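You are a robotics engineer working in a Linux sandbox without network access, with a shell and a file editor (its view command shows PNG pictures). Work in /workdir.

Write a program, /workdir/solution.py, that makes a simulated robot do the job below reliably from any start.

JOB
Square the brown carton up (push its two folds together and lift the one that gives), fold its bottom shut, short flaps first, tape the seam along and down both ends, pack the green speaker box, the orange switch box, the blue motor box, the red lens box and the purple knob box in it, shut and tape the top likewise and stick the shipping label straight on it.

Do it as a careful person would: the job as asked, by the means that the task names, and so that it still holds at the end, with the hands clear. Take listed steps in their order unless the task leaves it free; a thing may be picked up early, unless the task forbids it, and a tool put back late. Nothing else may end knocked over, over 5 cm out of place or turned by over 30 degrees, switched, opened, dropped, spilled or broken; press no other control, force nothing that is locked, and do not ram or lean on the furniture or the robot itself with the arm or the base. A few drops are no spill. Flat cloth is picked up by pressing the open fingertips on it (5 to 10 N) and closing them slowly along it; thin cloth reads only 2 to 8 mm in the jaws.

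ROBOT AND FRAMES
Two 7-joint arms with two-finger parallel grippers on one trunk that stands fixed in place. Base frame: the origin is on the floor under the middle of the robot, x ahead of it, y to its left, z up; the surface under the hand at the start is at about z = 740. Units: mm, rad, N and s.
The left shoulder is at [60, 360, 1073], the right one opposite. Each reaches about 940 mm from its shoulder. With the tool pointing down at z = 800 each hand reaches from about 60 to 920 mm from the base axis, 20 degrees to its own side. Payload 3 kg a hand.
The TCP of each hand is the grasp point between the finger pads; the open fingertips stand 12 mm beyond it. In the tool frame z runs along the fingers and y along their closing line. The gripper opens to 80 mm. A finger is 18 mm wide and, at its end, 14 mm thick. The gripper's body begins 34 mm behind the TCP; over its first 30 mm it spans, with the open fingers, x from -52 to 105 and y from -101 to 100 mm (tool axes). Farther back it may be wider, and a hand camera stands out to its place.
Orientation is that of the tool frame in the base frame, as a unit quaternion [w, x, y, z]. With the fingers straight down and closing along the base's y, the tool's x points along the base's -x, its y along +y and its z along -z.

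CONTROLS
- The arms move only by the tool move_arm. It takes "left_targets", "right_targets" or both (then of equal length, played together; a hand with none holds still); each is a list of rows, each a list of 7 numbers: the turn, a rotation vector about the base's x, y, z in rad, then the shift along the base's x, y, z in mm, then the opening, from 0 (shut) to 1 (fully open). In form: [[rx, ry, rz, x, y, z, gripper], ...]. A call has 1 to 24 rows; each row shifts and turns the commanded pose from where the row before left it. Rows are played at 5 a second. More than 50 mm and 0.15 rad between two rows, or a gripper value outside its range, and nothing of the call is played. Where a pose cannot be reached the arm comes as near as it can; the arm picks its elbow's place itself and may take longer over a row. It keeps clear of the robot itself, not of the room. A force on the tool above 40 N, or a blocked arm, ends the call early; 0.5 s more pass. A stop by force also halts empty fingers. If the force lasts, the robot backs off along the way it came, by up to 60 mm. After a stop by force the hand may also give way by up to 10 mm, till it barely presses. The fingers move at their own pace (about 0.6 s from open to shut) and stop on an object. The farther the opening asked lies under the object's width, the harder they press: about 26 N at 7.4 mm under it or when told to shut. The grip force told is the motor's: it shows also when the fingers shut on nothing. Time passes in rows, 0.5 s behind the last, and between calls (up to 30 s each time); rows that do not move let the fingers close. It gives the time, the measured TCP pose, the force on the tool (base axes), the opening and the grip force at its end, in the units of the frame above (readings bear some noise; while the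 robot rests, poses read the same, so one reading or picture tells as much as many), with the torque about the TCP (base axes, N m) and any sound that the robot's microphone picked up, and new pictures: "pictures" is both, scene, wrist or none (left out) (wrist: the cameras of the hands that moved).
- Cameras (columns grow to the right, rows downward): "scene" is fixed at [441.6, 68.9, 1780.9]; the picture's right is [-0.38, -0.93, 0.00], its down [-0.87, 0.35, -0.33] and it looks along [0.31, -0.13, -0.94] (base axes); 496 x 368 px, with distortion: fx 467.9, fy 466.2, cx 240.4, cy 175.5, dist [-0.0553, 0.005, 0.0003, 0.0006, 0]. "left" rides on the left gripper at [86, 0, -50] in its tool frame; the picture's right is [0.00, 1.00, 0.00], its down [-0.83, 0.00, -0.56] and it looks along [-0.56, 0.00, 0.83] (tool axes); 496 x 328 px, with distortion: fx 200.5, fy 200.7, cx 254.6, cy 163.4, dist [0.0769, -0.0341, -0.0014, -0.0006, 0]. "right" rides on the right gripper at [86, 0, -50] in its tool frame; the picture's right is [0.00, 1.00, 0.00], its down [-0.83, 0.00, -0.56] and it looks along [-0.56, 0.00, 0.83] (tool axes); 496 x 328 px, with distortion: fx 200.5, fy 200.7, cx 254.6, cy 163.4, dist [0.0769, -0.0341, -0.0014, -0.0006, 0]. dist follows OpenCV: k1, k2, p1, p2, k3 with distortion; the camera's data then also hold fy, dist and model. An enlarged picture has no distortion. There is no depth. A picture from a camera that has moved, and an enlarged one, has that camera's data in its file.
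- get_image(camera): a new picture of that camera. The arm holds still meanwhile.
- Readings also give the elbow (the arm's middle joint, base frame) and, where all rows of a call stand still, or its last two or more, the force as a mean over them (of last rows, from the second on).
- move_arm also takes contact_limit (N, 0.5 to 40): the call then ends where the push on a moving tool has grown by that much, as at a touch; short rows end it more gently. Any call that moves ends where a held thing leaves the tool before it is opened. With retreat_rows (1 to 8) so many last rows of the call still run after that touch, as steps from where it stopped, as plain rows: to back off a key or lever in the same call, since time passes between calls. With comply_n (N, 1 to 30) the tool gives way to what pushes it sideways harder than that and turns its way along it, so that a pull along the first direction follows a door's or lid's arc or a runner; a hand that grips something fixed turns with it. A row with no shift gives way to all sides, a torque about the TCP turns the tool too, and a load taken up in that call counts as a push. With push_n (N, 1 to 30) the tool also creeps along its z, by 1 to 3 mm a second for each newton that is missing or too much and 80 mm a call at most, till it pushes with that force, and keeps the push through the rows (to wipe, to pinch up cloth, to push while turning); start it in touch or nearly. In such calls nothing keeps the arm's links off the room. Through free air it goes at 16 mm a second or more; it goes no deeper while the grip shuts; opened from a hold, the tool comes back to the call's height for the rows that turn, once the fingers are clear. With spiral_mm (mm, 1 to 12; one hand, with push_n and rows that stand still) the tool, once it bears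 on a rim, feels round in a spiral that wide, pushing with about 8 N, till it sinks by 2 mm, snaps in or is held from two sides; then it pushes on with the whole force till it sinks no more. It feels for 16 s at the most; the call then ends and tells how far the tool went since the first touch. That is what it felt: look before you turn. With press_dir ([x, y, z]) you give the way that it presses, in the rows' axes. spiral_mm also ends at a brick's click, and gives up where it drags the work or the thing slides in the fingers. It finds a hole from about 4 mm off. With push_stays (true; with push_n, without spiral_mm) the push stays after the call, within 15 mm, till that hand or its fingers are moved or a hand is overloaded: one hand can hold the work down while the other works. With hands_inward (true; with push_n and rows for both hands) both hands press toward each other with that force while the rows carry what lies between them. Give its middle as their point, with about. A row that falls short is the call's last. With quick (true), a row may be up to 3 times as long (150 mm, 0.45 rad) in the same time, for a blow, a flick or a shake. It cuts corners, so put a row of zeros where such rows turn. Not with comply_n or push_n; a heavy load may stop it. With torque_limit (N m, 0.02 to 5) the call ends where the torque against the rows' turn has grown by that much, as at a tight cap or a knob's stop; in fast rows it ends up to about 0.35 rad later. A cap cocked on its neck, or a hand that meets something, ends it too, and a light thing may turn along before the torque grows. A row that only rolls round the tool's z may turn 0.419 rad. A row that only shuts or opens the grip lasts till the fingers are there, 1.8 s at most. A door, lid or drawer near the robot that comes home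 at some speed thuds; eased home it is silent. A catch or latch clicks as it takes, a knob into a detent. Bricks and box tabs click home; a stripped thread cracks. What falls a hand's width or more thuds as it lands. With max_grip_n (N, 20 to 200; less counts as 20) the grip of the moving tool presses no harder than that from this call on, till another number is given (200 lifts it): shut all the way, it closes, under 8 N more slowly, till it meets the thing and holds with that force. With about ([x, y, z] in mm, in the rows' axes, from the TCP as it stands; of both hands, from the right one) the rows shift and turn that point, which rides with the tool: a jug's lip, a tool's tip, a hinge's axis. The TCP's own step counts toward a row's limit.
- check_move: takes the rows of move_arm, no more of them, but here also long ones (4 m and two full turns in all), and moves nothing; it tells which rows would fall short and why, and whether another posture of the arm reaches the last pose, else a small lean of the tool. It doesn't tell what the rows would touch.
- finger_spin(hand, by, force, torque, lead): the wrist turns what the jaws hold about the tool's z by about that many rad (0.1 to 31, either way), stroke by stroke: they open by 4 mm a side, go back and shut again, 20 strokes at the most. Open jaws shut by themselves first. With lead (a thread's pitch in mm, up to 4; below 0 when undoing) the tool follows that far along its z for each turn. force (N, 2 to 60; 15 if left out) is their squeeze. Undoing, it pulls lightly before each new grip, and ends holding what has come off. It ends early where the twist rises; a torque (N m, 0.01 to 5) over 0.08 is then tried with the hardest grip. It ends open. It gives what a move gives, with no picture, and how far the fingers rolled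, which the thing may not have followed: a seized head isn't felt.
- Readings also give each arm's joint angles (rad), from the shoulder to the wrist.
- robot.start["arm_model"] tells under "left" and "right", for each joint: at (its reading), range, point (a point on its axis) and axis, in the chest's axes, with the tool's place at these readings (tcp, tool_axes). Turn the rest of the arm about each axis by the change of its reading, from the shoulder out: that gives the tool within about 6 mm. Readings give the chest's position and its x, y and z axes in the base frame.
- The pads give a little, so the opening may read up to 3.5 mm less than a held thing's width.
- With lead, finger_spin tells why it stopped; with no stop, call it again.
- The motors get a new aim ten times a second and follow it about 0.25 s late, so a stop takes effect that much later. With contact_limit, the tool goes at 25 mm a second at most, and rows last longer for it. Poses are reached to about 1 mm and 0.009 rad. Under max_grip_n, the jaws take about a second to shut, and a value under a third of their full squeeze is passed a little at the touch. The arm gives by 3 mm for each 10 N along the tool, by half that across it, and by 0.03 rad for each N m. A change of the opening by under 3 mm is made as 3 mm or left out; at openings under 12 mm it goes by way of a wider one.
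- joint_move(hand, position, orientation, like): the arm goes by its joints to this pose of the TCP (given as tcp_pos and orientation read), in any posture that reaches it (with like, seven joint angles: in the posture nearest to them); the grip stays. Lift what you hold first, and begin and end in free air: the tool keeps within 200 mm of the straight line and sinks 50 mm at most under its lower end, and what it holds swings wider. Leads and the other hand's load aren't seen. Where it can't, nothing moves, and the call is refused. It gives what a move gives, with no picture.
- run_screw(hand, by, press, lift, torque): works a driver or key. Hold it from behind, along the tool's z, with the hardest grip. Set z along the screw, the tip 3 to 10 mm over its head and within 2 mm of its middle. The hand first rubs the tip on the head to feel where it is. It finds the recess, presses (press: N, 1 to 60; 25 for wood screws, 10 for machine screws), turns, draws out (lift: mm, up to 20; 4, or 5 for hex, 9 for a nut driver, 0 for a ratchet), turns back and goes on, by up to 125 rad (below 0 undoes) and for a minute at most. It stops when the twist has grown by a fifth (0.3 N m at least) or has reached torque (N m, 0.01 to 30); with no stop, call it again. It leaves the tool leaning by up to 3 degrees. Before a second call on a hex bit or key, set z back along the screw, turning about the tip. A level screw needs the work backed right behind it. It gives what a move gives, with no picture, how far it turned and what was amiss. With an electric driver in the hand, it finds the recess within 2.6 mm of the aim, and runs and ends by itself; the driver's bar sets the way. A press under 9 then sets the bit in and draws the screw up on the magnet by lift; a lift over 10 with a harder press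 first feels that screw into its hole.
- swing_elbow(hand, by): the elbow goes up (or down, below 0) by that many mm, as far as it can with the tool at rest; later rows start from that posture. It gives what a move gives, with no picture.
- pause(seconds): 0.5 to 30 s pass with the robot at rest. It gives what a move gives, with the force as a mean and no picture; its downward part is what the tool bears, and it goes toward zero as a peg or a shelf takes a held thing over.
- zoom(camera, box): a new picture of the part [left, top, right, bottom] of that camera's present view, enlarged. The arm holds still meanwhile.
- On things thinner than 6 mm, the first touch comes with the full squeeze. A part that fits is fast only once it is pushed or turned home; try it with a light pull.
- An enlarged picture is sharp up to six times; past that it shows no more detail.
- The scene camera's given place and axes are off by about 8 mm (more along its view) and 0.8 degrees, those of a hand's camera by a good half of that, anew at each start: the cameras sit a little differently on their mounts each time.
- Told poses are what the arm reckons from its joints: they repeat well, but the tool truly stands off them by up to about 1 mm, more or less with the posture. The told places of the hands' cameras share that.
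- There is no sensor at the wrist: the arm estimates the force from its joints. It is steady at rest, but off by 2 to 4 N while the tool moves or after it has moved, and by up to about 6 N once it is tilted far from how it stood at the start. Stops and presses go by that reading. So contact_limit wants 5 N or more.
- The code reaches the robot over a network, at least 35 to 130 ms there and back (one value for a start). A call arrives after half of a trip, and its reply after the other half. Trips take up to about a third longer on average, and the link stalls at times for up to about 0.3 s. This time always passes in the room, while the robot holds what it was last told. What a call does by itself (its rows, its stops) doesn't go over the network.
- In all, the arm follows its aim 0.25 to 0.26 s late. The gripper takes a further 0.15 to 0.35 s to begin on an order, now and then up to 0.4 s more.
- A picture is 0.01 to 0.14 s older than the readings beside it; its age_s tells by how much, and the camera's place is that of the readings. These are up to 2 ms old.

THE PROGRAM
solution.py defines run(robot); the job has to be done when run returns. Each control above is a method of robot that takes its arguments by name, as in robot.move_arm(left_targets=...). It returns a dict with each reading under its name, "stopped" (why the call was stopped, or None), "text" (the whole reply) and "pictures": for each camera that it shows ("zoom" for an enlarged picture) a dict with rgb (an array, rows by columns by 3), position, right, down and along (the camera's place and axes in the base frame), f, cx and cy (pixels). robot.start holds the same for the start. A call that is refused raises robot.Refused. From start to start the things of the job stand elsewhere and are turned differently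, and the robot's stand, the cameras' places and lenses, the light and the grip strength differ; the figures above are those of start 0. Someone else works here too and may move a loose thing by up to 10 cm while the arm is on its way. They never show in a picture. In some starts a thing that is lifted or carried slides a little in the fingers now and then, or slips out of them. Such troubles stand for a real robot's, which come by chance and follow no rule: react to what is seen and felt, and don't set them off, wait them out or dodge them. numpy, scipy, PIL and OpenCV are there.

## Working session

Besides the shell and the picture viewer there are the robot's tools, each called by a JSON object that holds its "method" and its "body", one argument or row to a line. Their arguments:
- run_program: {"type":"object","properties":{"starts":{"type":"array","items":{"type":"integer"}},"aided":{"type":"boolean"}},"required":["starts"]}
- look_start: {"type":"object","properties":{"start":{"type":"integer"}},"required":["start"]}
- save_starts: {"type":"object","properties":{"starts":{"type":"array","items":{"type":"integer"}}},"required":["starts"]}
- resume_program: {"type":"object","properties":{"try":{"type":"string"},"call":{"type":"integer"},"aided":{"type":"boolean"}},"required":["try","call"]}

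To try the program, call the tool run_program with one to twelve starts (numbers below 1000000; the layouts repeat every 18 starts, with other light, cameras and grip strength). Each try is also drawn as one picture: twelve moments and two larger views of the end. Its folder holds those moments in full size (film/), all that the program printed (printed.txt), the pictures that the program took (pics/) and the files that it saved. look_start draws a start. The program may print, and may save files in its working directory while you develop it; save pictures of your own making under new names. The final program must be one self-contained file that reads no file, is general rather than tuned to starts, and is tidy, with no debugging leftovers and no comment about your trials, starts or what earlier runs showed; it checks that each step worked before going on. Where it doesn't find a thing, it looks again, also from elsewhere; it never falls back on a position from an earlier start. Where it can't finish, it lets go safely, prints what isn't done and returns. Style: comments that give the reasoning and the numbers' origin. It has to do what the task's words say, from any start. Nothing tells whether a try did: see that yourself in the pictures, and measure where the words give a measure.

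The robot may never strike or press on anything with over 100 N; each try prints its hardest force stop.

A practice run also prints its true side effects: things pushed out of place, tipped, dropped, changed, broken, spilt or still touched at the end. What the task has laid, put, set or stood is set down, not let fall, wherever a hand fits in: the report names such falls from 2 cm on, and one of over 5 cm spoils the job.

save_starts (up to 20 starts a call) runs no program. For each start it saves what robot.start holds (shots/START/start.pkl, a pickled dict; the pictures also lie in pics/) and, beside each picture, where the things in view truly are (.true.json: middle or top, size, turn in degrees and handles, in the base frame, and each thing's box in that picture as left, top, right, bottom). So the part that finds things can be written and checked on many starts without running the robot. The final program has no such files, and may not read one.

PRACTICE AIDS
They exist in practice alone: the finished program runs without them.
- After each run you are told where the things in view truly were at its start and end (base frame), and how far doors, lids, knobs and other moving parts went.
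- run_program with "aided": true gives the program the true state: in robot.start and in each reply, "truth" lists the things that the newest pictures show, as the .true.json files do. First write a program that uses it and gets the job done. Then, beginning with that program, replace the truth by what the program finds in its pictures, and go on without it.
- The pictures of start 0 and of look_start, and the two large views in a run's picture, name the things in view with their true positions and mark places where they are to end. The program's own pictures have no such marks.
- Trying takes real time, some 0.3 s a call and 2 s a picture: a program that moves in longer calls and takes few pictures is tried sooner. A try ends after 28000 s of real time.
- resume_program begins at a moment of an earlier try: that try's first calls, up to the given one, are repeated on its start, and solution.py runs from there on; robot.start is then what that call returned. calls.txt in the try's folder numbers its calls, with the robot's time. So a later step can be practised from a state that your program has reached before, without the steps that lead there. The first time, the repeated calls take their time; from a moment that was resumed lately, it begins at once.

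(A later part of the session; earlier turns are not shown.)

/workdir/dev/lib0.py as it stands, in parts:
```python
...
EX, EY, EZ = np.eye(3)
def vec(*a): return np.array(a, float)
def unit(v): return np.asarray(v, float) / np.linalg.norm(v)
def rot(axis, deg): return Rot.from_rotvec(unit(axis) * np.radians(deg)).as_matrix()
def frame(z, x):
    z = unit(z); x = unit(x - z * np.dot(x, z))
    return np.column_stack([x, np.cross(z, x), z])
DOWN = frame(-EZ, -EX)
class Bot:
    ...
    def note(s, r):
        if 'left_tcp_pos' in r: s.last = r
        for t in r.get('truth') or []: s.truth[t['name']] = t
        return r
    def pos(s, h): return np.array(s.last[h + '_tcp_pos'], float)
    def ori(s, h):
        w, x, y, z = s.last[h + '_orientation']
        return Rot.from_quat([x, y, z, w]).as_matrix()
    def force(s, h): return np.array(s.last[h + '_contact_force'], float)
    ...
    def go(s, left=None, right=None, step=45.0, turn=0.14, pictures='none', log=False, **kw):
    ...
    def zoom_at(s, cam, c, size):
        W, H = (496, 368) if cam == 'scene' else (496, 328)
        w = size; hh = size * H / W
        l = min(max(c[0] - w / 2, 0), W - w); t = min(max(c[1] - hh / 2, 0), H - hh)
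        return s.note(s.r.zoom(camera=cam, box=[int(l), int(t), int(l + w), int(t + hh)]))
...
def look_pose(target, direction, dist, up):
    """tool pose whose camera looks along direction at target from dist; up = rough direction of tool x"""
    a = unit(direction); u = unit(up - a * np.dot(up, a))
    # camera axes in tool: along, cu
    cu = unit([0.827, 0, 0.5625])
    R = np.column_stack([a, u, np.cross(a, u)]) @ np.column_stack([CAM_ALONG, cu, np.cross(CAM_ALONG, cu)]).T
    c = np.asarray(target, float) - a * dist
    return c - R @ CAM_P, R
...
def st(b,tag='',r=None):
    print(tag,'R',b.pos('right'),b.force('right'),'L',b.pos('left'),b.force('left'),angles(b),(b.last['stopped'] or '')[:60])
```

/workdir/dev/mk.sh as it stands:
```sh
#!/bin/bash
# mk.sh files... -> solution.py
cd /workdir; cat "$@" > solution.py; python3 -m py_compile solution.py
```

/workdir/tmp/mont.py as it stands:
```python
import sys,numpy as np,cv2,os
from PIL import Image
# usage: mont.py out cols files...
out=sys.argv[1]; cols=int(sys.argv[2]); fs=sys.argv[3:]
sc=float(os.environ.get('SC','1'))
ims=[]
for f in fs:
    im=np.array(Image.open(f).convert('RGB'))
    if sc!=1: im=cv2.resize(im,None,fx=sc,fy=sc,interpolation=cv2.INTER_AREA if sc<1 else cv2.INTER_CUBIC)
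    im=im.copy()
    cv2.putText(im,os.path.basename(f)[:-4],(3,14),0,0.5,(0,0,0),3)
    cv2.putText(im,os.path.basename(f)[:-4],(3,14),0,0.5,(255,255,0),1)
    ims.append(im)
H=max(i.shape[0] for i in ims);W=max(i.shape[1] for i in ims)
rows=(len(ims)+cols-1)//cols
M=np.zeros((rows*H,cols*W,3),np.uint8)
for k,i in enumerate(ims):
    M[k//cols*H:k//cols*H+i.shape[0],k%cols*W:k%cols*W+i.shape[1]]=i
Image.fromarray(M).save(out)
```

```bash
cd /workdir; cat runs/009_start1/calls.txt | head -12; cat > dev/e4.py <<'E'
def run(robot):
    b=Bot(robot)
    t=b.truth['brown carton']; c=vec(*t['centre'][:2],740); u=rot(EZ,t['yaw'])@EX; w=np.cross(EZ,u)
    st(b)
    b.go(left=[(b.pos('left')-u*15+EZ*10,None),(b.pos('left')-u*100+EZ*150,None)]); st(b,'left off')
    b.go(right=[(b.pos('right')+u*50+EZ*30,None)],pictures='scene'); st(b,'right off')
    b.note(robot.pause(seconds=3)); st(b)
    b.note(robot.pause(seconds=10)); st(b)
    for n in ('back bottom flap','back wall'): print(b.truth['brown carton '+n])
    f=b.truth['brown carton back bottom flap']; pv=vec(*f['pivot'])
    t=b.truth['brown carton']; u=rot(EZ,t['yaw'])@EX; w=np.cross(EZ,u)
    R=frame(-EZ,-w)
    b.go(right=[(b.pos('right')+EZ*50,None),(pv-w*50+EZ*60,R),(pv-w*50+EZ*18,R)]); st(b)
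    for z in (5,-5,-15,-25):
        b.go(right=[(pv-w*50+EZ*z,R)]); st(b,z)
    b.go(right=[(pv-w*50+EZ*60,R)],pictures='scene'); st(b)
E
dev/mk.sh dev/lib0.py dev/e4.py
```

```text
1 2.7 s move_arm
2 4.6 s move_arm
3 5.6 s move_arm
4 7.0 s move_arm
5 8.2 s move_arm
6 9.1 s move_arm
7 10.1 s move_arm
8 13.1 s move_arm
9 14.4 s move_arm
10 15.4 s move_arm
11 17.2 s move_arm
12 18.0 s move_arm
```

{"method": "resume_program", "body": {
  "try": "009_start1",
  "call": 11,
  "aided": true
}}

```text
start 1: the program ran to its end; ended at 40 s after 10 calls; force stops 0; side effects: none; picture: runs/010_start1/film.png
truly, at the start (base frame, mm): brown carton middle [700.0, 15.0, 742.0], turned -90.0 degrees; green speaker box middle [620.0, 202.0, 757.0], turned -87.0 degrees; brown carton inside top [655.0, 15.0, 818.0], turned -90.0 degrees; orange switch box middle [566.0, 315.0, 757.0], turned -7.0 degrees; blue motor box middle [828.0, 326.0, 757.0], turned 119.0 degrees; red lens box middle [712.0, 330.0, 757.0], turned -42.0 degrees; purple knob box middle [797.0, 166.0, 757.0], turned -8.0 degrees; shipping label middle [870.0, -295.0, 815.0], turned -90.0 degrees; brown carton back bottom flap middle [611.0, -135.0, 751.0], turned to 0.0 degrees (shut 90.0, open 0.0); brown carton back wall middle [700.0, -135.0, 751.0], turned to 178.0 degrees (shut 90.0, open 0.0); brown carton front bottom flap middle [611.0, 15.0, 742.0], turned to 0.0 degrees (shut 90.0, open 0.0); brown carton back top flap middle [789.0, -135.0, 751.0], turned to 0.0 degrees (shut 90.0, open 0.0); brown carton left bottom flap middle [615.0, 50.0, 748.0], turned to 0.0 degrees (shut 90.0, open 0.0); brown carton left wall middle [700.0, 50.0, 748.0], turned to 2.0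 degrees (shut 90.0, open 0.0); brown carton front top flap middle [789.0, 15.0, 742.0], turned to 0.0 degrees (shut 90.0, open 0.0); brown carton left top flap middle [785.0, 50.0, 748.0], turned to 0.0 degrees (shut 90.0, open 0.0)
truly, at the end (base frame, mm): brown carton middle [690.0, 85.0, 763.0], turned -82.0 degrees; green speaker box middle [620.0, 202.0, 757.0], turned -87.0 degrees; brown carton inside top [647.0, 64.0, 838.0], turned -82.0 degrees; orange switch box middle [566.0, 315.0, 757.0], turned -7.0 degrees; blue motor box middle [828.0, 326.0, 757.0], turned 119.0 degrees; red lens box middle [712.0, 330.0, 757.0], turned -42.0 degrees; purple knob box middle [799.0, 179.0, 757.0], turned -3.0 degrees; shipping label middle [870.0, -295.0, 815.0], turned -90.0 degrees; brown carton back bottom flap middle [623.0, -77.0, 766.0], turned to -0.3 degrees (shut 90.0, open 0.0); brown carton right bottom flap middle [631.0, -108.0, 742.0], turned to 1.0 degrees (shut 90.0, open 0.0); brown carton back wall middle [711.0, -64.0, 767.0], turned to 169.2 degrees (shut 90.0, open 0.0); brown carton left wall middle [685.0, 117.0, 788.0], turned to 10.8 degrees (shut 90.0, open 0.0); brown carton front bottom flap middle [602.0, 73.0, 762.0], turned to 0.8 degrees (shut 90.0, open 0.0); brown carton left top flap middle [769.0, 129.0, 789.0], turned to -0.5 degrees (shut 90.0, open 0.0); brown carton left bottom flap middle [601.0, 105.0, 787.0], turned to -0.4 degrees (shut 90.0, open 0.0); brown carton back top flap middle [799.0, -52.0, 768.0], turned to 0.0 degrees (shut 90.0, open 0.0)
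truly, parts that move: brown carton back bottom flap turns from 90 (shut) to 0 (open) degrees: 0 at the start, -0.4 to 0 on the way, -0.3 at the end; brown carton back wall turns from 90 (shut) to 0 (open) degrees: 178 at the start, 112.5 to 178 on the way, 169.2 at the end; brown carton front bottom flap turns from 90 (shut) to 0 (open) degrees: 0 at the start, 0 to 1 on the way, 0.8 at the end; brown carton back top flap turns from 90 (shut) to 0 (open) degrees: 0 at the start, 0 to 0 on the way, 0 at the end; brown carton left bottom flap turns from 90 (shut) to 0 (open) degrees: 0 at the start, -0.4 to 0.1 on the way, -0.4 at the end; brown carton left wall turns from 90 (shut) to 0 (open) degrees: 2 at the start, 2 to 67.5 on the way, 10.8 at the end; brown carton front top flap turns from 90 (shut) to 0 (open) degrees: 0 at the start, 0 to 1.1 on the way, 0.9 at the end; brown carton left top flap turns from 90 (shut) to 0 (open) degrees: 0 at the start, -0.5 to 0 on the way, -0.5 at the end
 R [ 699.8 -172.1  891.1] [-3.3 -7.   3.1] L [699.8 136.  754. ] [-0.4  5.4 -1.1] Bbf=0 Bw=112 ftf=0 lbf=0 ltf=0 lw=67 rbf=0 rtf=0 | [687.0, 10.0, 743.0] yaw -86.0 tilt 1 
left off R [ 699.5 -169.2  889.6] [-2.4 -1.1 -0.5] L [692.4 233.4 904.6] [ 0.2  0.4 -0.2] Bbf=0 Btf=0 Bw=162 ftf=0 lbf=0 ltf=0 lw=17 rbf=0 rtf=0 | [690.0, 87.0, 763.0] yaw -82.0 tilt 11 
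right off R [ 703.  -215.9  918.5] [0.4 0.5 1.8] L [692.7 234.1 904.2] [0.3 0.3 0.7] Bbf=0 Btf=0 Bw=162 fbf=1 ftf=1 lbf=0 ltf=0 lw=17 rbf=0 rtf=0 | [690.0, 87.0, 764.0] yaw -82.0 tilt 12 
 R [ 702.6 -216.8  918.5] [ 1.  -0.2  1.8] L [692.5 234.3 904.3] [ 0.2 -0.2  0.9] Bbf=0 Btf=0 Bw=162 fbf=1 ftf=1 lbf=0 ltf=0 lw=17 rbf=0 rtf=0 | [690.0, 87.0, 764.0] yaw -82.0 tilt 12 
 R [ 702.6 -216.8  918.4] [ 1.  -0.3  1.8] L [692.5 234.3 904.4] [ 0.2 -0.3  0.8] Bbf=0 Btf=0 Bw=162 fbf=1 ftf=1 lbf=0 ltf=0 lw=17 rbf=0 rtf=0 | [690.0, 87.0, 764.0] yaw -82.0 tilt 12 
{'name': 'brown carton back bottom flap', 'centre': [623.0, -74.0, 782.0], 'handles': [[599.0, -113.0, 775.0]], 'moves': 'turns', 'axis': [0.14, -0.97, -0.2], 'pivot': [661.0, -69.0, 782.0], 'now': 0.0, 'shut_open': [90.0, 0.0]}
{'name': 'brown carton back wall', 'centre': [711.0, -62.0, 782.0], 'moves': 'turns', 'axis': [-0.99, -0.14, 0.0], 'pivot': [726.0, -168.0, 758.0], 'now': 162.9, 'shut_open': [90.0, 0.0]}
 R [611.2 -73.1 798.3] [-1.6 -2.   0.6] L [692.5 234.5 904.4] [ 0.6 -0.2  0.8] Bbf=0 Btf=0 Bw=164 fbf=1 ftf=1 lbf=0 ltf=0 lw=16 rbf=0 rtf=0 | [690.0, 87.0, 764.0] yaw -82.0 tilt 12 
5 R [611.4 -73.  785.3] [-3.9 -0.9  1. ] L [692.4 234.2 904.4] [ 0.2 -0.2  0.7] Bbf=0 Btf=0 Bw=168 fbf=0 ftf=1 lbf=0 ltf=0 lw=11 rbf=0 rtf=0 | [690.0, 87.0, 764.0] yaw -82.0 tilt 12 
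-5 R [611.5 -72.4 776.8] [-6.7  0.1  4.7] L [692.3 234.3 904.5] [ 0.2 -0.1  0.7] Bbf=0 Btf=0 Bw=174 fbf=0 ftf=1 lbf=0 ltf=0 lw=5 rbf=0 rtf=0 | [690.0, 87.0, 765.0] yaw -82.0 tilt 8 
-15 R [611.7 -72.4 772.1] [-5.6 -0.9 14.6] L [692.2 234.2 904.7] [0.3 0.1 0.7] Bbf=0 Btf=0 Bw=178 fbf=0 ftf=0 lbf=0 ltf=0 lw=2 rbf=0 rtf=0 | [690.0, 86.0, 767.0] yaw -82.0 tilt 7 
-25 R [611.8 -72.1 771.5] [-13.1  -5.2  35.9] L [691.8 234.1 905.1] [ 0.5 -0.1  0.6] Bbf=0 Btf=0 Bw=178 fbf=0 ftf=0 lbf=0 ltf=0 lw=2 rbf=0 rtf=0 | [691.0, 86.0, 767.0] yaw -82.0 tilt 7 
 R [611.1 -73.9 840.4] [-2.  -1.8  0.8] L [692.4 234.  904.5] [ 0.4 -0.1 -0.3] Bbf=0 Btf=0 Bw=169 fbf=0 ftf=0 lbf=0 ltf=0 lw=10 rbf=0 rtf=0 | [690.0, 85.0, 763.0] yaw -82.0 tilt 11
```

```bash
cd /workdir; cat > dev/e3.py <<'E'
def run(robot):
    b=Bot(robot)
    t=b.truth['brown carton']; c=vec(*t['centre'][:2],740); u=rot(EZ,t['yaw'])@EX; w=np.cross(EZ,u)
    def show(tag):
        T=b.truth
        print(tag,b.force('right'),b.force('left'),[T[k]['now'] for k in T if 'left wall' in k],T['brown carton']['centre'],T['brown carton']['yaw'],T['brown carton']['tilt'],b.last['stopped'])
    R0=frame(-EZ,-w)
    L=lambda a,z: c+u*a+EZ*z
    RL=rot(w,-2)@R0
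    KL=vec(0,-14,12); KR=vec(0,14,12)
    RR=rot(w,10)@R0
    b.go(left=[(L(-130,100),RL,0.0)],right=[(L(290,100),RR,0.0)])
    b.go(left=[(L(-116,7)-RL@KL,RL),(L(-111,1.8)-RL@KL,RL)],right=[(L(266,14)-RR@KR,RR),(L(261,9.5)-RR@KR,RR)],pictures='scene')
    def C(th,F):
        r=np.radians(th); p=vec(110+150*np.cos(r),3.5+150*np.sin(r)); d=unit(p-vec(-110,3.5))
        p=p-d*F*0.5+vec(0,1)
        return L(*p),L(-110+F*0.5*d[0],1.8)
    def arc(ths,F,RR,RL,KL,pic='none'):
        l=[];r=[]
        for th in ths:
            a,bb=C(th,F); r.append((a-RR@KR,RR)); l.append((bb-RL@KL,RL))
        b.go(left=l,right=r,pictures=pic); show('%d'%ths[-1])
    arc([2,2],14,RR,RL,KL); arc([3,4,6,8,11,14,17,20,24],18,RR,RL,KL);arc([24,24],12,RR,RL,KL)
    # swing the left hand round, camera inward, rolling on its corner
    a,bb=C(24,12); way=[]
    for k in range(1,13):
        R=rot(EZ,90*k/12)@R0
        way.append((bb+w*9-R@vec(9,-14,12),R))
    b.go(left=way); show('turned'); print(b.ori('left')[:,0]@u)
    RL0=b.cmd['left'][1]
    def pose(th,F):
        be=np.interp(th,[24,60,100,130,150],[0,45,70,88,90]); s=np.interp(th,[24,50,85,150],[0,0,60,75])
        R=rot(w,-be)@RL0; r=np.radians(th); e=u*np.cos(r)+EZ*np.sin(r); n=-u*np.sin(r)+EZ*np.cos(r)
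        A=L(-110,3.5); P=A+e*s+n*3.5; Cc=L(110,3.5)+e*150
        d=unit(Cc-P)
        tip=P+d*F*0.5
        # leading corner of the fingertip
        p=tip-R@vec(7,0,11)+w*23
        low=(p+R@vec(-9,0,12))[2]
        if low<741.5: p[2]+=741.5-low
        return (p,R),(Cc-d*F*0.5+EZ-RR@KR,RR)
    def arc2(ths,F,pic='none'):
        W=[pose(t,F) for t in ths]
        b.go(left=[x[0] for x in W],right=[x[1] for x in W],pictures=pic); show('%d'%ths[-1])
    arc2([27,30,34,38,42,46,50],9)
    arc2([54,58,62,66,70],8,'scene')
    arc2([74,78,82,86,90],8,'scene')
    b.note(robot.pause(seconds=2)); show('pause')
    for th in (85,80,75,70,65,60):
        arc2([th,th],3)
E
dev/mk.sh dev/lib0.py dev/e3.py
```

```text
(no output)
```

{"method": "run_program", "body": {
  "starts": [12],
  "aided": true
}}

```text
start 12: the program ran to its end; ended at 24 s after 16 calls; force stops 0; side effects: wj carton is still touched; wj carton right is still touched; wj carton back is still touched; wj carton left is still touched; wj spares3 is still touched; picture: runs/011_start12/film.png
truly, at the start (base frame, mm): brown carton middle [700.0, 65.0, 742.0], turned -90.0 degrees; green speaker box middle [649.0, 310.0, 757.0], turned -117.0 degrees; brown carton inside top [655.0, 65.0, 818.0], turned -90.0 degrees; orange switch box middle [640.0, 418.0, 757.0], turned 77.0 degrees; blue motor box middle [837.0, 366.0, 757.0], turned 125.0 degrees; red lens box middle [758.0, 228.0, 757.0], turned -175.0 degrees; purple knob box middle [539.0, 319.0, 757.0], turned 87.0 degrees; shipping label middle [870.0, -245.0, 815.0], turned -90.0 degrees; brown carton back bottom flap middle [611.0, -85.0, 751.0], turned to 0.0 degrees (shut 90.0, open 0.0); brown carton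 back wall middle [700.0, -85.0, 751.0], turned to 178.0 degrees (shut 90.0, open 0.0); brown carton back top flap middle [789.0, -85.0, 751.0], turned to 0.0 degrees (shut 90.0, open 0.0); brown carton front bottom flap middle [611.0, 65.0, 742.0], turned to 0.0 degrees (shut 90.0, open 0.0); brown carton left bottom flap middle [615.0, 100.0, 748.0], turned to 0.0 degrees (shut 90.0, open 0.0); brown carton left wall middle [700.0, 100.0, 748.0], turned to 2.0 degrees (shut 90.0, open 0.0); brown carton front top flap middle [789.0, 65.0, 742.0], turned to 0.0 degrees (shut 90.0, open 0.0); brown carton left top flap middle [785.0, 100.0, 748.0], turned to 0.0 degrees (shut 90.0, open 0.0)
truly, at the end (base frame, mm): brown carton middle [725.0, 53.0, 757.0], turned -100.0 degrees; green speaker box middle [649.0, 310.0, 757.0], turned -117.0 degrees; brown carton inside top [682.0, 51.0, 835.0], turned -100.0 degrees; orange switch box middle [640.0, 418.0, 757.0], turned 77.0 degrees; blue motor box middle [837.0, 366.0, 757.0], turned 125.0 degrees; red lens box middle [759.0, 233.0, 758.0], turned -176.0 degrees; purple knob box middle [539.0, 319.0, 757.0], turned 87.0 degrees; shipping label middle [870.0, -245.0, 815.0], turned -90.0 degrees; brown carton left wall middle [740.0, 129.0, 840.0], turned to 70.8 degrees (shut 90.0, open 0.0); brown carton right wall middle [702.0, -89.0, 812.0], turned to 70.8 degrees (shut 90.0, open 0.0); brown carton left bottom flap middle [657.0, 144.0, 843.0], turned to 0.0 degrees (shut 90.0, open 0.0); brown carton right top flap middle [786.0, -103.0, 809.0], turned to -0.0 degrees (shut 90.0, open 0.0); brown carton right bottom flap middle [619.0, -75.0, 814.0], turned to -0.0 degrees (shut 90.0, open 0.0); brown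 carton back wall middle [718.0, -13.0, 895.0], turned to 109.2 degrees (shut 90.0, open 0.0); brown carton left top flap middle [824.0, 115.0, 837.0], turned to 0.0 degrees (shut 90.0, open 0.0); brown carton front bottom flap middle [637.0, 68.0, 761.0], turned to 1.3 degrees (shut 90.0, open 0.0)
truly, parts that move: brown carton back bottom flap turns from 90 (shut) to 0 (open) degrees: 0 at the start, 0 to 0 on the way, 0 at the end; brown carton back wall turns from 90 (shut) to 0 (open) degrees: 178 at the start, 73.2 to 178 on the way, 109.2 at the end; brown carton back top flap turns from 90 (shut) to 0 (open) degrees: 0 at the start, 0 to 0 on the way, 0 at the end; brown carton front bottom flap turns from 90 (shut) to 0 (open) degrees: 0 at the start, 0 to 1.3 on the way, 1.3 at the end; brown carton left bottom flap turns from 90 (shut) to 0 (open) degrees: 0 at the start, 0 to 0 on the way, 0 at the end; brown carton left wall turns from 90 (shut) to 0 (open) degrees: 2 at the start, 2 to 106.8 on the way, 70.8 at the end; brown carton front top flap turns from 90 (shut) to 0 (open) degrees: 0 at the start, 0 to 0.1 on the way, 0.1 at the end; brown carton left top flap turns from 90 (shut) to 0 (open) degrees: 0 at the start, 0 to 0 on the way, 0 at the end
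2 [  1.6 -11.   -0.2] [ 0.5 11.2  1.9] [2.0] [701.0, 65.0, 742.0] -90.0 0 None
24 [  1.2 -11.2   2.4] [ 0.7 14.6  2.2] [24.2] [701.0, 64.0, 742.0] -90.0 0 None
24 [ 1.4 -7.4 -0.1] [1.1 9.4 1.7] [24.1] [701.0, 64.0, 742.0] -90.0 0 None
turned [ 1.5 -8.6  1.6] [ 1.4 11.7  2.1] [24.1] [712.0, 63.0, 742.0] -93.0 0 None
0.999998002225521
50 [ 2.8 -5.7  2.4] [-0.7  2.6 11. ] [54.9] [730.0, 61.0, 749.0] -98.0 4 None
70 [ 1.9 -2.8  4.3] [-0.1 11.2  8.9] [83.1] [729.0, 57.0, 763.0] -99.0 11 None
90 [ 0.7 -1.7  2.2] [-1.5  0.9  0.4] [106.8] [723.0, 63.0, 775.0] -100.0 17 None
pause [ 0.8 -1.4  2. ] [-1.5  1.4  0.6] [106.7] [723.0, 63.0, 774.0] -100.0 17 None
85 [ 1.5  0.1 -1.9] [-1.   1.6  0.6] [101.6] [722.0, 60.0, 773.0] -101.0 16 None
80 [-1.7 -0.2  2.5] [-1.4  2.6  2. ] [96.3] [723.0, 56.0, 769.0] -101.0 14 None
75 [ 0.2 -2.3  4.2] [-3.5  4.9  5.4] [90.1] [723.0, 55.0, 765.0] -100.0 12 None
70 [-0.7 -0.9  5.2] [-4.8  6.3 13.7] [84.1] [724.0, 54.0, 762.0] -100.0 10 None
65 [-1.8 -1.7  7.6] [-6.1  4.6 19. ] [77.7] [724.0, 54.0, 759.0] -100.0 9 None
60 [-2.2 -3.1  8.4] [-8.1 -0.4 24.8] [70.8] [725.0, 53.0, 757.0] -100.0 7 None
```

```bash
cd /workdir; ls runs/011_start12/film; python3 tmp/mont.py tmp/m.png 3 runs/011_start12/film/0[4-9]* 
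```

```text
00_0s.png
01_3s.png
02_3s.png
03_11s.png
04_11s.png
05_14s.png
06_14s.png
07_16s.png
08_16s.png
09_21s.png
10_21s.png
11_24s.png
```

View /workdir/tmp/m.png

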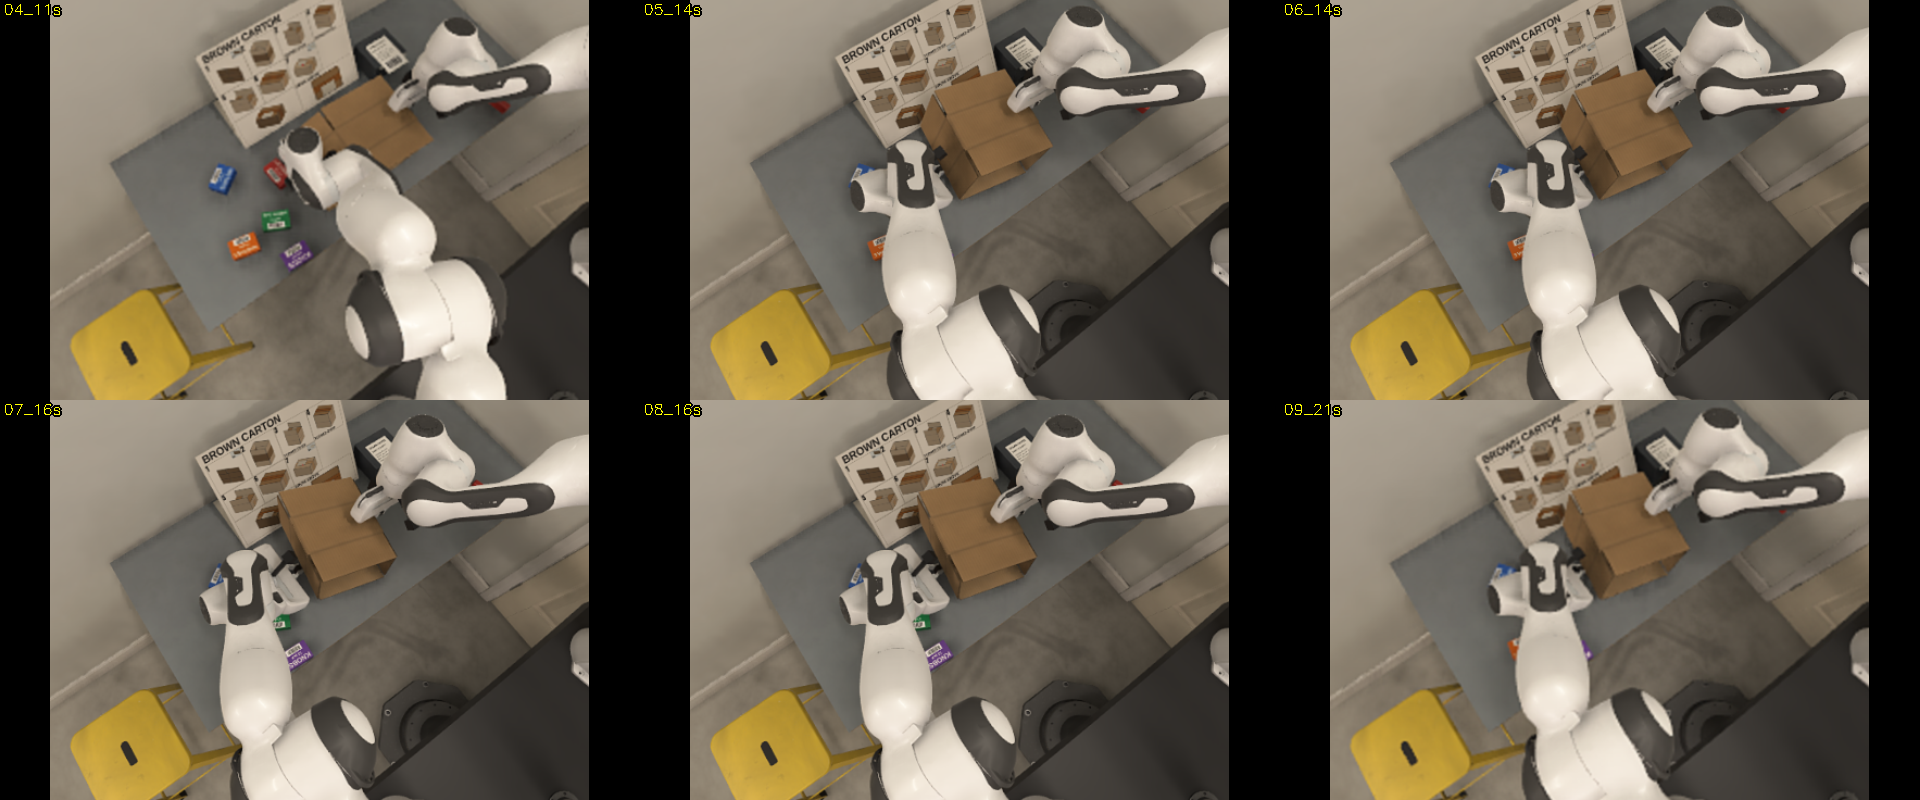

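```bash
cd /workdir; cat runs/011_start12/calls.txt | sed -n 7,11p; cat > dev/e4.py <<'E'
def run(robot):
    b=Bot(robot)
    t=b.truth['brown carton']; c=vec(*t['centre'][:2],740); u=rot(EZ,t['yaw'])@EX; w=np.cross(EZ,u)
    st(b)
    b.go(left=[(b.pos('left')-u*10-EZ*10,None),(b.pos('left')-u*60,None)],right=[(b.pos('right')+u*20+EZ*10,None),(b.pos('right')+u*60+EZ*40,None)],step=8); st(b,'off')
    b.go(left=[(b.pos('left')+EZ*200-u*50,None)],pictures='scene'); st(b,'off')
    b.note(robot.pause(seconds=5)); st(b)
    f=b.truth['brown carton back bottom flap']; pv=vec(*f['pivot'])
    t=b.truth['brown carton']; u=rot(EZ,t['yaw'])@EX; w=np.cross(EZ,u)
    R=frame(-EZ,-w)
    b.go(right=[(b.pos('right')+EZ*50,None),(pv-w*50+EZ*60,R),(pv-w*50+EZ*18,R)]); st(b)
    for z in (5,-5,-15,-25):
        b.go(right=[(pv-w*50+EZ*z,R)]); st(b,z)
    b.go(right=[(pv-w*50+EZ*60,R)],pictures='scene'); st(b)
    for t in b.truth.values():
        if 'carton' in t['name']: print(t['name'],t.get('centre'),t.get('pivot'),t.get('now'))
E
dev/mk.sh dev/lib0.py dev/e4.py
```

```text
7 12.5 s move_arm
8 14.2 s move_arm
9 15.8 s move_arm
10 18.3 s pause
11 19.4 s move_arm
```

{"method": "resume_program", "body": {
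  "try": "011_start12",
  "call": 10,
  "aided": true
}}

```text
start 12: the program ran to its end; ended at 34 s after 9 calls; force stops 0; side effects: none; picture: runs/012_start12/film.png
truly, at the start (base frame, mm): brown carton middle [700.0, 65.0, 742.0], turned -90.0 degrees; green speaker box middle [649.0, 310.0, 757.0], turned -117.0 degrees; brown carton inside top [655.0, 65.0, 818.0], turned -90.0 degrees; orange switch box middle [640.0, 418.0, 757.0], turned 77.0 degrees; blue motor box middle [837.0, 366.0, 757.0], turned 125.0 degrees; red lens box middle [758.0, 228.0, 757.0], turned -175.0 degrees; purple knob box middle [539.0, 319.0, 757.0], turned 87.0 degrees; shipping label middle [870.0, -245.0, 815.0], turned -90.0 degrees; brown carton back bottom flap middle [611.0, -85.0, 751.0], turned to 0.0 degrees (shut 90.0, open 0.0); brown carton back wall middle [700.0, -85.0, 751.0], turned to 178.0 degrees (shut 90.0, open 0.0); brown carton back top flap middle [789.0, -85.0, 751.0], turned to 0.0 degrees (shut 90.0, open 0.0); brown carton front bottom flap middle [611.0, 65.0, 742.0], turned to 0.0 degrees (shut 90.0, open 0.0); brown carton left bottom flap middle [615.0, 100.0, 748.0], turned to 0.0 degrees (shut 90.0, open 0.0); brown carton left wall middle [700.0, 100.0, 748.0], turned to 2.0 degrees (shut 90.0, open 0.0); brown carton front top flap middle [789.0, 65.0, 742.0], turned to 0.0 degrees (shut 90.0, open 0.0); brown carton left top flap middle [785.0, 100.0, 748.0], turned to 0.0 degrees (shut 90.0, open 0.0)
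truly, at the end (base frame, mm): brown carton middle [715.0, 96.0, 742.0], turned -114.0 degrees; green speaker box middle [649.0, 310.0, 757.0], turned -117.0 degrees; brown carton inside top [674.0, 114.0, 818.0], turned -114.0 degrees; orange switch box middle [640.0, 418.0, 757.0], turned 77.0 degrees; blue motor box middle [837.0, 366.0, 757.0], turned 125.0 degrees; red lens box middle [763.0, 238.0, 757.0], turned 180.0 degrees; purple knob box middle [539.0, 319.0, 757.0], turned 87.0 degrees; shipping label middle [870.0, -245.0, 815.0], turned -90.0 degrees; brown carton back bottom flap middle [582.0, 14.0, 821.0], turned to 1.6 degrees (shut 90.0, open 0.0); brown carton back wall middle [663.0, -22.0, 822.0], turned to 149.5 degrees (shut 90.0, open 0.0); brown carton right bottom flap middle [566.0, -30.0, 780.0], turned to -0.7 degrees (shut 90.0, open 0.0); brown carton front bottom flap middle [634.0, 132.0, 742.0], turned to 1.1 degrees (shut 90.0, open 0.0); brown carton left bottom flap middle [656.0, 173.0, 783.0], turned to 0.0 degrees (shut 90.0, open 0.0); brown carton back top flap middle [744.0, -58.0, 822.0], turned to 0.0 degrees (shut 90.0, open 0.0); brown carton left wall middle [734.0, 139.0, 783.0], turned to 30.5 degrees (shut 90.0, open 0.0); brown carton left top flap middle [811.0, 104.0, 783.0], turned to 0.0 degrees (shut 90.0, open 0.0)
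truly, parts that move: brown carton back bottom flap turns from 90 (shut) to 0 (open) degrees: 0 at the start, 0 to 2.7 on the way, 1.6 at the end; brown carton back wall turns from 90 (shut) to 0 (open) degrees: 178 at the start, 73.2 to 178 on the way, 149.5 at the end; brown carton back top flap turns from 90 (shut) to 0 (open) degrees: 0 at the start, 0 to 0 on the way, 0 at the end; brown carton front bottom flap turns from 90 (shut) to 0 (open) degrees: 0 at the start, 0 to 1.3 on the way, 1.1 at the end; brown carton left bottom flap turns from 90 (shut) to 0 (open) degrees: 0 at the start, 0 to 0 on the way, 0 at the end; brown carton left wall turns from 90 (shut) to 0 (open) degrees: 2 at the start, 2 to 106.8 on the way, 30.5 at the end; brown carton front top flap turns from 90 (shut) to 0 (open) degrees: 0 at the start, 0 to 0.4 on the way, 0.4 at the end; brown carton left top flap turns from 90 (shut) to 0 (open) degrees: 0 at the start, 0 to 0 on the way, 0 at the end
804.2] [-1.5  1.4  0.6] Bbf=0 Btf=0 Bw=73 fbf=1 ftf=0 lbf=0 ltf=0 lw=106 | [723.0, 63.0, 774.0] yaw -100.0 tilt 17 
off R [ 689.5 -115.7  942.3] [ 2.4  1.5 -2.1] L [732.6 246.3 804.1] [-2.1 -2.6  1.9] Bbf=0 Btf=0 Bw=131 fbf=1 ftf=0 lbf=0 ltf=0 lw=48 | [704.0, 86.0, 742.0] yaw -111.0 tilt 0 
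off R [ 689.7 -115.9  942. ] [ 3.3  1.5 -1.1] L [ 740.6  295.5 1004.3] [-1.9 -2.6  3.3] Bbf=0 Btf=0 Bw=131 fbf=1 ftf=0 lbf=0 ltf=0 lw=48 rbf=0 | [704.0, 86.0, 742.0] yaw -111.0 tilt 0 
 R [ 689.7 -115.9  942.1] [ 3.3  1.4 -1. ] L [ 740.6  295.3 1003.9] [-2.  -2.4  3.5] Bbf=0 Btf=0 Bw=131 fbf=1 ftf=0 lbf=0 ltf=0 lw=48 rbf=0 | [704.0, 86.0, 742.0] yaw -111.0 tilt 0 
 R [574.6  31.  874.6] [-0.1 -0.9 -1.2] L [ 741.4  296.  1003.5] [-1.1 -1.3  3. ] Bbf=0 Btf=0 Bw=131 fbf=1 ftf=0 lbf=0 ltf=0 lw=48 rbf=0 | [704.0, 86.0, 742.0] yaw -111.0 tilt 0 
5 R [574.3  30.9 862.5] [-0.1  0.4  0.5] L [ 741.2  295.6 1003.9] [-1.1 -1.6  2.9] Bbf=2 Btf=0 Bw=136 fbf=1 ftf=0 lbf=0 ltf=0 lw=44 rbf=0 | [709.0, 91.0, 742.0] yaw -112.0 tilt 0 
-5 R [574.3  30.5 852.1] [-0.4 -0.4  3.3] L [ 741.2  295.6 1003.9] [-1.1 -1.6  2.9] Bbf=2 Btf=0 Bw=141 fbf=1 ftf=0 lbf=0 ltf=0 lw=38 rbf=0 | [712.0, 94.0, 742.0] yaw -113.0 tilt 0 
-15 R [574.3  30.4 841.6] [ 1.1  0.6 -0.7] L [ 741.2  295.7 1003.8] [-1.2 -1.6  2.9] Bbf=1 Btf=0 Bw=146 fbf=1 ftf=0 lbf=0 ltf=0 lw=33 rbf=0 | [714.0, 96.0, 742.0] yaw -114.0 tilt 0 
-25 R [574.3  30.7 832.1] [1.3 0.3 0.7] L [ 741.3  295.6 1003.8] [-1.  -1.6  2.8] Bbf=1 Btf=0 Bw=150 fbf=1 ftf=0 lbf=0 ltf=0 lw=29 rbf=0 | [715.0, 96.0, 742.0] yaw -114.0 tilt 0 
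 R [574.7  30.8 916.6] [ 1.3  0.4 -1.7] L [ 741.3  295.7 1003.8] [-0.4 -1.1  2.4] Bbf=1 Btf=0 Bw=149 fbf=1 ftf=0 lbf=0 ltf=0 lw=30 rbf=0 | [715.0, 96.0, 742.0] yaw -114.0 tilt 0 
brown carton [715.0, 96.0, 742.0] None None
brown carton inside None None None
brown carton left wall [734.0, 139.0, 783.0] [707.0, 79.0, 820.0] 30.5
brown carton left bottom flap [656.0, 173.0, 783.0] [691.0, 158.0, 783.0] 0.0
brown carton back wall [663.0, -22.0, 822.0] [618.0, -123.0, 820.0] 149.5
brown carton left top flap [811.0, 104.0, 783.0] [777.0, 120.0, 783.0] 0.0
brown carton front bottom flap [634.0, 132.0, 742.0] [669.0, 117.0, 742.0] 1.1
brown carton back top flap [744.0, -58.0, 822.0] [709.0, -42.0, 822.0] 0.0
brown carton back bottom flap [582.0, 14.0, 821.0] [617.0, -1.0, 822.0] 1.6
brown carton front top flap [796.0, 60.0, 742.0] [761.0, 76.0, 742.0] 0.4
brown carton right bottom flap [566.0, -30.0, 780.0] [601.0, -45.0, 780.0] -0.7
```

```bash
cd /workdir; cat > dev/e5.py <<'E'
def run(robot):
    b=Bot(robot)
    b.go(right=[(vec(650,-450,1000),DOWN)],pictures='wrist')
    g=b.truth['red tape gun']; print(g)
    a=rot(EZ,g['yaw'])@EX; H=vec(*g['handles'][0])
    R=frame(-EZ,-a); P=H+a*30
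    b.go(right=[(P+EZ*80,R,0.6),(P,R)])
    r=b.note(robot.pause(seconds=0.5)); print(b.force('right'),r['right_torque'])
    r=b.go(right=[(P,R,0.0)]*4); print(r['right_grip_width'],r['right_finger_force'])
    b.go(right=[(P+EZ*40,R)],step=10)
    r=b.note(robot.pause(seconds=1)); print(b.force('right'),r['right_torque'],r['right_grip_width'],r['right_finger_force'],b.truth['red tape gun'])
    b.go(right=[(P+EZ*200,R)],step=20,pictures='wrist'); print(b.truth['red tape gun'])
    # roller axis along x, nose down to the left
    R2=frame(EX,unit(vec(0,-1,1)))
    P2=vec(620,-200,1020)
    r=b.go(right=[(P2,R2)],turn=0.1,step=25)
    r=b.note(robot.pause(seconds=1)); print(r['text']); print(b.truth['red tape gun'])
    r=b.note(robot.get_image(camera='scene')); print(b.truth['red tape gun'])
E
dev/mk.sh dev/lib0.py dev/e5.py
```

```text
(no output)
```

{"method": "run_program", "body": {
  "starts": [7],
  "aided": true
}}

```text
start 7: the program ran to its end; ended at 23 s after 11 calls; force stops 0; side effects: wj tape gun is still touched; picture: runs/013_start7/film.png
truly, at the start (base frame, mm): brown carton middle [672.0, 37.0, 742.0], turned -91.0 degrees; green speaker box middle [613.0, 223.0, 757.0], turned -65.0 degrees; brown carton inside top [628.0, 37.0, 818.0], turned -91.0 degrees; orange switch box middle [602.0, 334.0, 757.0], turned -34.0 degrees; blue motor box middle [733.0, 201.0, 757.0], turned -168.0 degrees; red lens box middle [712.0, 387.0, 757.0], turned 113.0 degrees; purple knob box middle [868.0, 366.0, 757.0], turned 147.0 degrees; shipping label middle [894.0, -304.0, 815.0], turned -87.0 degrees; brown carton back bottom flap middle [582.0, -112.0, 751.0], turned to 0.0 degrees (shut 90.0, open 0.0); brown carton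 right bottom flap middle [586.0, -148.0, 744.0], turned to -0.0 degrees (shut 90.0, open 0.0); brown carton front bottom flap middle [583.0, 37.0, 742.0], turned to 0.0 degrees (shut 90.0, open 0.0); brown carton left bottom flap middle [588.0, 73.0, 748.0], turned to 0.0 degrees (shut 90.0, open 0.0); brown carton back wall middle [671.0, -113.0, 751.0], turned to 178.0 degrees (shut 90.0, open 0.0); brown carton left wall middle [673.0, 72.0, 748.0], turned to 2.0 degrees (shut 90.0, open 0.0)
truly, at the end (base frame, mm): brown carton middle [672.0, 37.0, 742.0], turned -91.0 degrees; green speaker box middle [613.0, 223.0, 757.0], turned -65.0 degrees; brown carton inside top [628.0, 37.0, 818.0], turned -91.0 degrees; orange switch box middle [602.0, 334.0, 757.0], turned -34.0 degrees; blue motor box middle [733.0, 201.0, 757.0], turned -168.0 degrees; red lens box middle [712.0, 387.0, 757.0], turned 113.0 degrees; purple knob box middle [868.0, 366.0, 757.0], turned 147.0 degrees; shipping label middle [894.0, -304.0, 815.0], turned -87.0 degrees; red tape gun middle [621.0, -168.0, 962.0], turned 89.0 degrees; brown carton right wall middle [671.0, -149.0, 744.0], turned to 2.0 degrees (shut 90.0, open 0.0); brown carton back bottom flap middle [582.0, -112.0, 751.0], turned to 0.0 degrees (shut 90.0, open 0.0); brown carton back wall middle [671.0, -113.0, 751.0], turned to 178.0 degrees (shut 90.0, open 0.0); brown carton back top flap middle [760.0, -114.0, 751.0], turned to 0.0 degrees (shut 90.0, open 0.0); brown carton front bottom flap middle [583.0, 37.0, 742.0], turned to 0.0 degrees (shut 90.0, open 0.0); brown carton left bottom flap middle [588.0, 73.0, 748.0], turned to 0.0 degrees (shut 90.0, open 0.0); brown carton left wall middle [673.0,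 72.0, 748.0], turned to 2.0 degrees (shut 90.0, open 0.0)
truly, parts that move: brown carton back bottom flap turns from 90 (shut) to 0 (open) degrees: 0 at the start, 0 to 0 on the way, 0 at the end; brown carton right bottom flap turns from 90 (shut) to 0 (open) degrees: -0 at the start, -0 to -0 on the way, -0 at the end; brown carton front bottom flap turns from 90 (shut) to 0 (open) degrees: 0 at the start, 0 to 0 on the way, 0 at the end; brown carton left bottom flap turns from 90 (shut) to 0 (open) degrees: 0 at the start, 0 to 0 on the way, 0 at the end; brown carton back wall turns from 90 (shut) to 0 (open) degrees: 178 at the start, 178 to 178 on the way, 178 at the end; brown carton left wall turns from 90 (shut) to 0 (open) degrees: 2 at the start, 2 to 2 on the way, 2 at the end; brown carton right wall turns from 90 (shut) to 0 (open) degrees: 2 at the start, 2 to 2 on the way, 2 at the end; brown carton right top flap turns from 90 (shut) to 0 (open) degrees: -0 at the start, -0 to -0 on the way, -0 at the end
{'name': 'red tape gun', 'centre': [782.0, -480.0, 769.0], 'size': [307.0, 125.0, 58.0], 'yaw': -6.0, 'tilt': 0, 'foot_top_z': [740.0, 798.0], 'handles': [[687.0, -487.0, 769.0]]}
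[-0.1  0.9  1.8] [0.13, 0.04, 0.04]
22.0 32.3
[ 0.   1.5 -3.7] [-0.17, 0.41, 0.08] 22.0 31.5 {'name': 'red tape gun', 'centre': [783.0, -480.0, 809.0], 'size': [307.0, 125.0, 58.0], 'yaw': -6.0, 'tilt': 0, 'foot_top_z': [779.0, 838.0], 'handles': [[688.0, -487.0, 809.0]]}
{'name': 'red tape gun', 'centre': [783.0, -480.0, 968.0], 'size': [307.0, 125.0, 58.0], 'yaw': -6.0, 'tilt': 0, 'foot_top_z': [937.0, 998.0], 'handles': [[688.0, -487.0, 968.0]]}
t: 22.8
left_tcp_pos: [485.4, 295.7, 1057.3]
left_orientation: [0.0, 0.0, 1.0, 0.0]
left_contact_force: [0.4, -1.0, -0.2]
left_mean force: [0.29, -0.99, -0.17]
left_torque: [0.43, 0.22, -0.14]
left_grip_width: 80.1
left_finger_force: 0.0
left_joint angles: [0.061, -0.34, 0.086, 2.468, 0.033, 1.012, 0.124]
left_elbow: [32.1, 355.0, 1398.0]
right_tcp_pos: [620.1, -201.3, 1020.0]
right_orientation: [-0.27, 0.652, -0.271, 0.654]
right_contact_force: [-1.2, -0.1, -2.2]
right_mean force: [-1.35, -0.09, -2.1]
right_torque: [-0.27, 0.2, 0.05]
right_grip_width: 22.0
right_finger_force: 31.9
right_joint angles: [0.824, 0.07, -0.447, 2.505, -2.695, 1.035, 0.578]
right_elbow: [151.0, -314.0, 1383.2]
chest position: [-0.0, -0.1, 1073.0]
chest axes: [[1.0, 0.0, -0.0001], [0.0, 1.0, 0.0], [0.0001, 0.0, 1.0]]
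{'name': 'red tape gun', 'centre': [621.0, -168.0, 962.0], 'size': [307.0, 125.0, 58.0], 'yaw': 89.0, 'tilt': 90, 'foot_top_z': [809.0, 1115.0], 'handles': [[620.0, -222.0, 1041.0]]}
{'name': 'red tape gun', 'centre': [621.0, -168.0, 962.0], 'size': [307.0, 125.0, 58.0], 'yaw': 89.0, 'tilt': 90, 'foot_top_z': [809.0, 1115.0], 'handles': [[620.0, -222.0, 1041.0]]}
```

```bash
cd /workdir; cat runs/013_start7/calls.txt | sed -n 6,11p; cat > dev/e6.py <<'E'
def run(robot):
    b=Bot(robot)
    R=frame(-EZ,-EY); P=vec(560,-190,900)
    b.go(right=[(vec(600,-300,970),None),(P,R)],turn=0.12,step=30)
    print('pose',b.pos('right').tolist(),b.ori('right').tolist(),b.truth['red tape gun'])
    nose=P+vec(35,205,0)
    for tgt,d,dist,up,sz in [(P+vec(0,90,0),vec(0.0,0,-1),300,vec(0,-1,0),240),(nose,vec(0.0,0,-1),170,vec(0,-1,0),110),(nose,vec(0,-1,-0.15),200,vec(0,0,-1),110),(nose,vec(0.7,-0.7,-0.2),200,vec(0,0,-1),110)]:
        p,Q=look_pose(tgt,d,dist,up)
        b.go(left=[(p+EZ*60,Q),(p,Q)]); print(p,b.pos('left'))
        b.zoom_at('left',(254,163),sz)
    print(b.truth['red tape gun'])
E
dev/mk.sh dev/lib0.py dev/e6.py
```

```text
6 12.3 s pause
7 14.5 s move_arm
8 19.9 s move_arm
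9 21.1 s move_arm
10 22.8 s pause
11 22.9 s get_image
```

{"method": "resume_program", "body": {
  "try": "013_start7",
  "call": 8,
  "aided": true
}}

```text
start 7: the program ran to its end; ended at 34 s after 10 calls; force stops 0; side effects: wj tape gun is still touched; picture: runs/014_start7/film.png
truly, at the start (base frame, mm): brown carton middle [672.0, 37.0, 742.0], turned -91.0 degrees; green speaker box middle [613.0, 223.0, 757.0], turned -65.0 degrees; brown carton inside top [628.0, 37.0, 818.0], turned -91.0 degrees; orange switch box middle [602.0, 334.0, 757.0], turned -34.0 degrees; blue motor box middle [733.0, 201.0, 757.0], turned -168.0 degrees; red lens box middle [712.0, 387.0, 757.0], turned 113.0 degrees; purple knob box middle [868.0, 366.0, 757.0], turned 147.0 degrees; shipping label middle [894.0, -304.0, 815.0], turned -87.0 degrees; brown carton back bottom flap middle [582.0, -112.0, 751.0], turned to 0.0 degrees (shut 90.0, open 0.0); brown carton right bottom flap middle [586.0, -148.0, 744.0], turned to -0.0 degrees (shut 90.0, open 0.0); brown carton front bottom flap middle [583.0, 37.0, 742.0], turned to 0.0 degrees (shut 90.0, open 0.0); brown carton left bottom flap middle [588.0, 73.0, 748.0], turned to 0.0 degrees (shut 90.0, open 0.0); brown carton back wall middle [671.0, -113.0, 751.0], turned to 178.0 degrees (shut 90.0, open 0.0); brown carton left wall middle [673.0, 72.0, 748.0], turned to 2.0 degrees (shut 90.0, open 0.0)
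truly, at the end (base frame, mm): brown carton middle [672.0, 37.0, 742.0], turned -91.0 degrees; green speaker box middle [613.0, 223.0, 757.0], turned -65.0 degrees; brown carton inside top [628.0, 37.0, 818.0], turned -91.0 degrees; orange switch box middle [602.0, 334.0, 757.0], turned -34.0 degrees; blue motor box middle [733.0, 201.0, 757.0], turned -168.0 degrees; red lens box middle [712.0, 387.0, 757.0], turned 113.0 degrees; purple knob box middle [868.0, 366.0, 757.0], turned 147.0 degrees; shipping label middle [894.0, -304.0, 815.0], turned -87.0 degrees; red tape gun middle [542.0, -126.0, 897.0], turned 90.0 degrees; brown carton back bottom flap middle [582.0, -112.0, 751.0], turned to 0.0 degrees (shut 90.0, open 0.0); brown carton right wall middle [671.0, -149.0, 744.0], turned to 2.0 degrees (shut 90.0, open 0.0); brown carton back wall middle [671.0, -113.0, 751.0], turned to 178.0 degrees (shut 90.0, open 0.0); brown carton left bottom flap middle [588.0, 73.0, 748.0], turned to 0.0 degrees (shut 90.0, open 0.0); brown carton front bottom flap middle [583.0, 37.0, 742.0], turned to 0.0 degrees (shut 90.0, open 0.0); brown carton left wall middle [673.0, 72.0, 748.0], turned to 2.0 degrees (shut 90.0, open 0.0); brown carton right top flap middle [755.0, -149.0, 744.0], turned to -0.0 degrees (shut 90.0, open 0.0)
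truly, parts that move: brown carton back bottom flap turns from 90 (shut) to 0 (open) degrees: 0 at the start, 0 to 0 on the way, 0 at the end; brown carton right bottom flap turns from 90 (shut) to 0 (open) degrees: -0 at the start, -0 to -0 on the way, -0 at the end; brown carton front bottom flap turns from 90 (shut) to 0 (open) degrees: 0 at the start, 0 to 0 on the way, 0 at the end; brown carton left bottom flap turns from 90 (shut) to 0 (open) degrees: 0 at the start, 0 to 0 on the way, 0 at the end; brown carton back wall turns from 90 (shut) to 0 (open) degrees: 178 at the start, 178 to 178 on the way, 178 at the end; brown carton left wall turns from 90 (shut) to 0 (open) degrees: 2 at the start, 2 to 2 on the way, 2 at the end; brown carton back top flap turns from 90 (shut) to 0 (open) degrees: 0 at the start, 0 to 0 on the way, 0 at the end; brown carton right wall turns from 90 (shut) to 0 (open) degrees: 2 at the start, 2 to 2 on the way, 2 at the end
pose [559.5, -189.1, 899.0] [[0.007070010887696841, -0.9999740293468383, -0.0013984197856422248], [-0.9999660383766346, -0.007064017660044088, -0.00424520292069961], [0.004235214207945023, 0.0014283859239059863, -0.9999900112872455]] {'name': 'red tape gun', 'centre': [542.0, -125.0, 897.0], 'size': [307.0, 125.0, 58.0], 'yaw': 90.0, 'tilt': 1, 'foot_top_z': [866.0, 929.0], 'handles': [[560.0, -219.0, 899.0]]}
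[ 560.   -57.  1110.3] [ 559.8  -57.7 1110.9]
[595.   58.  980.3] [595.3  58.4 980.2]
[595.  117.7 958.9] [594.3  78.  961.9]
[524.6  85.4 964. ] [590.1  76.3 964.9]
{'name': 'red tape gun', 'centre': [542.0, -126.0, 897.0], 'size': [307.0, 125.0, 58.0], 'yaw': 90.0, 'tilt': 1, 'foot_top_z': [865.0, 929.0], 'handles': [[560.0, -219.0, 899.0]]}
```

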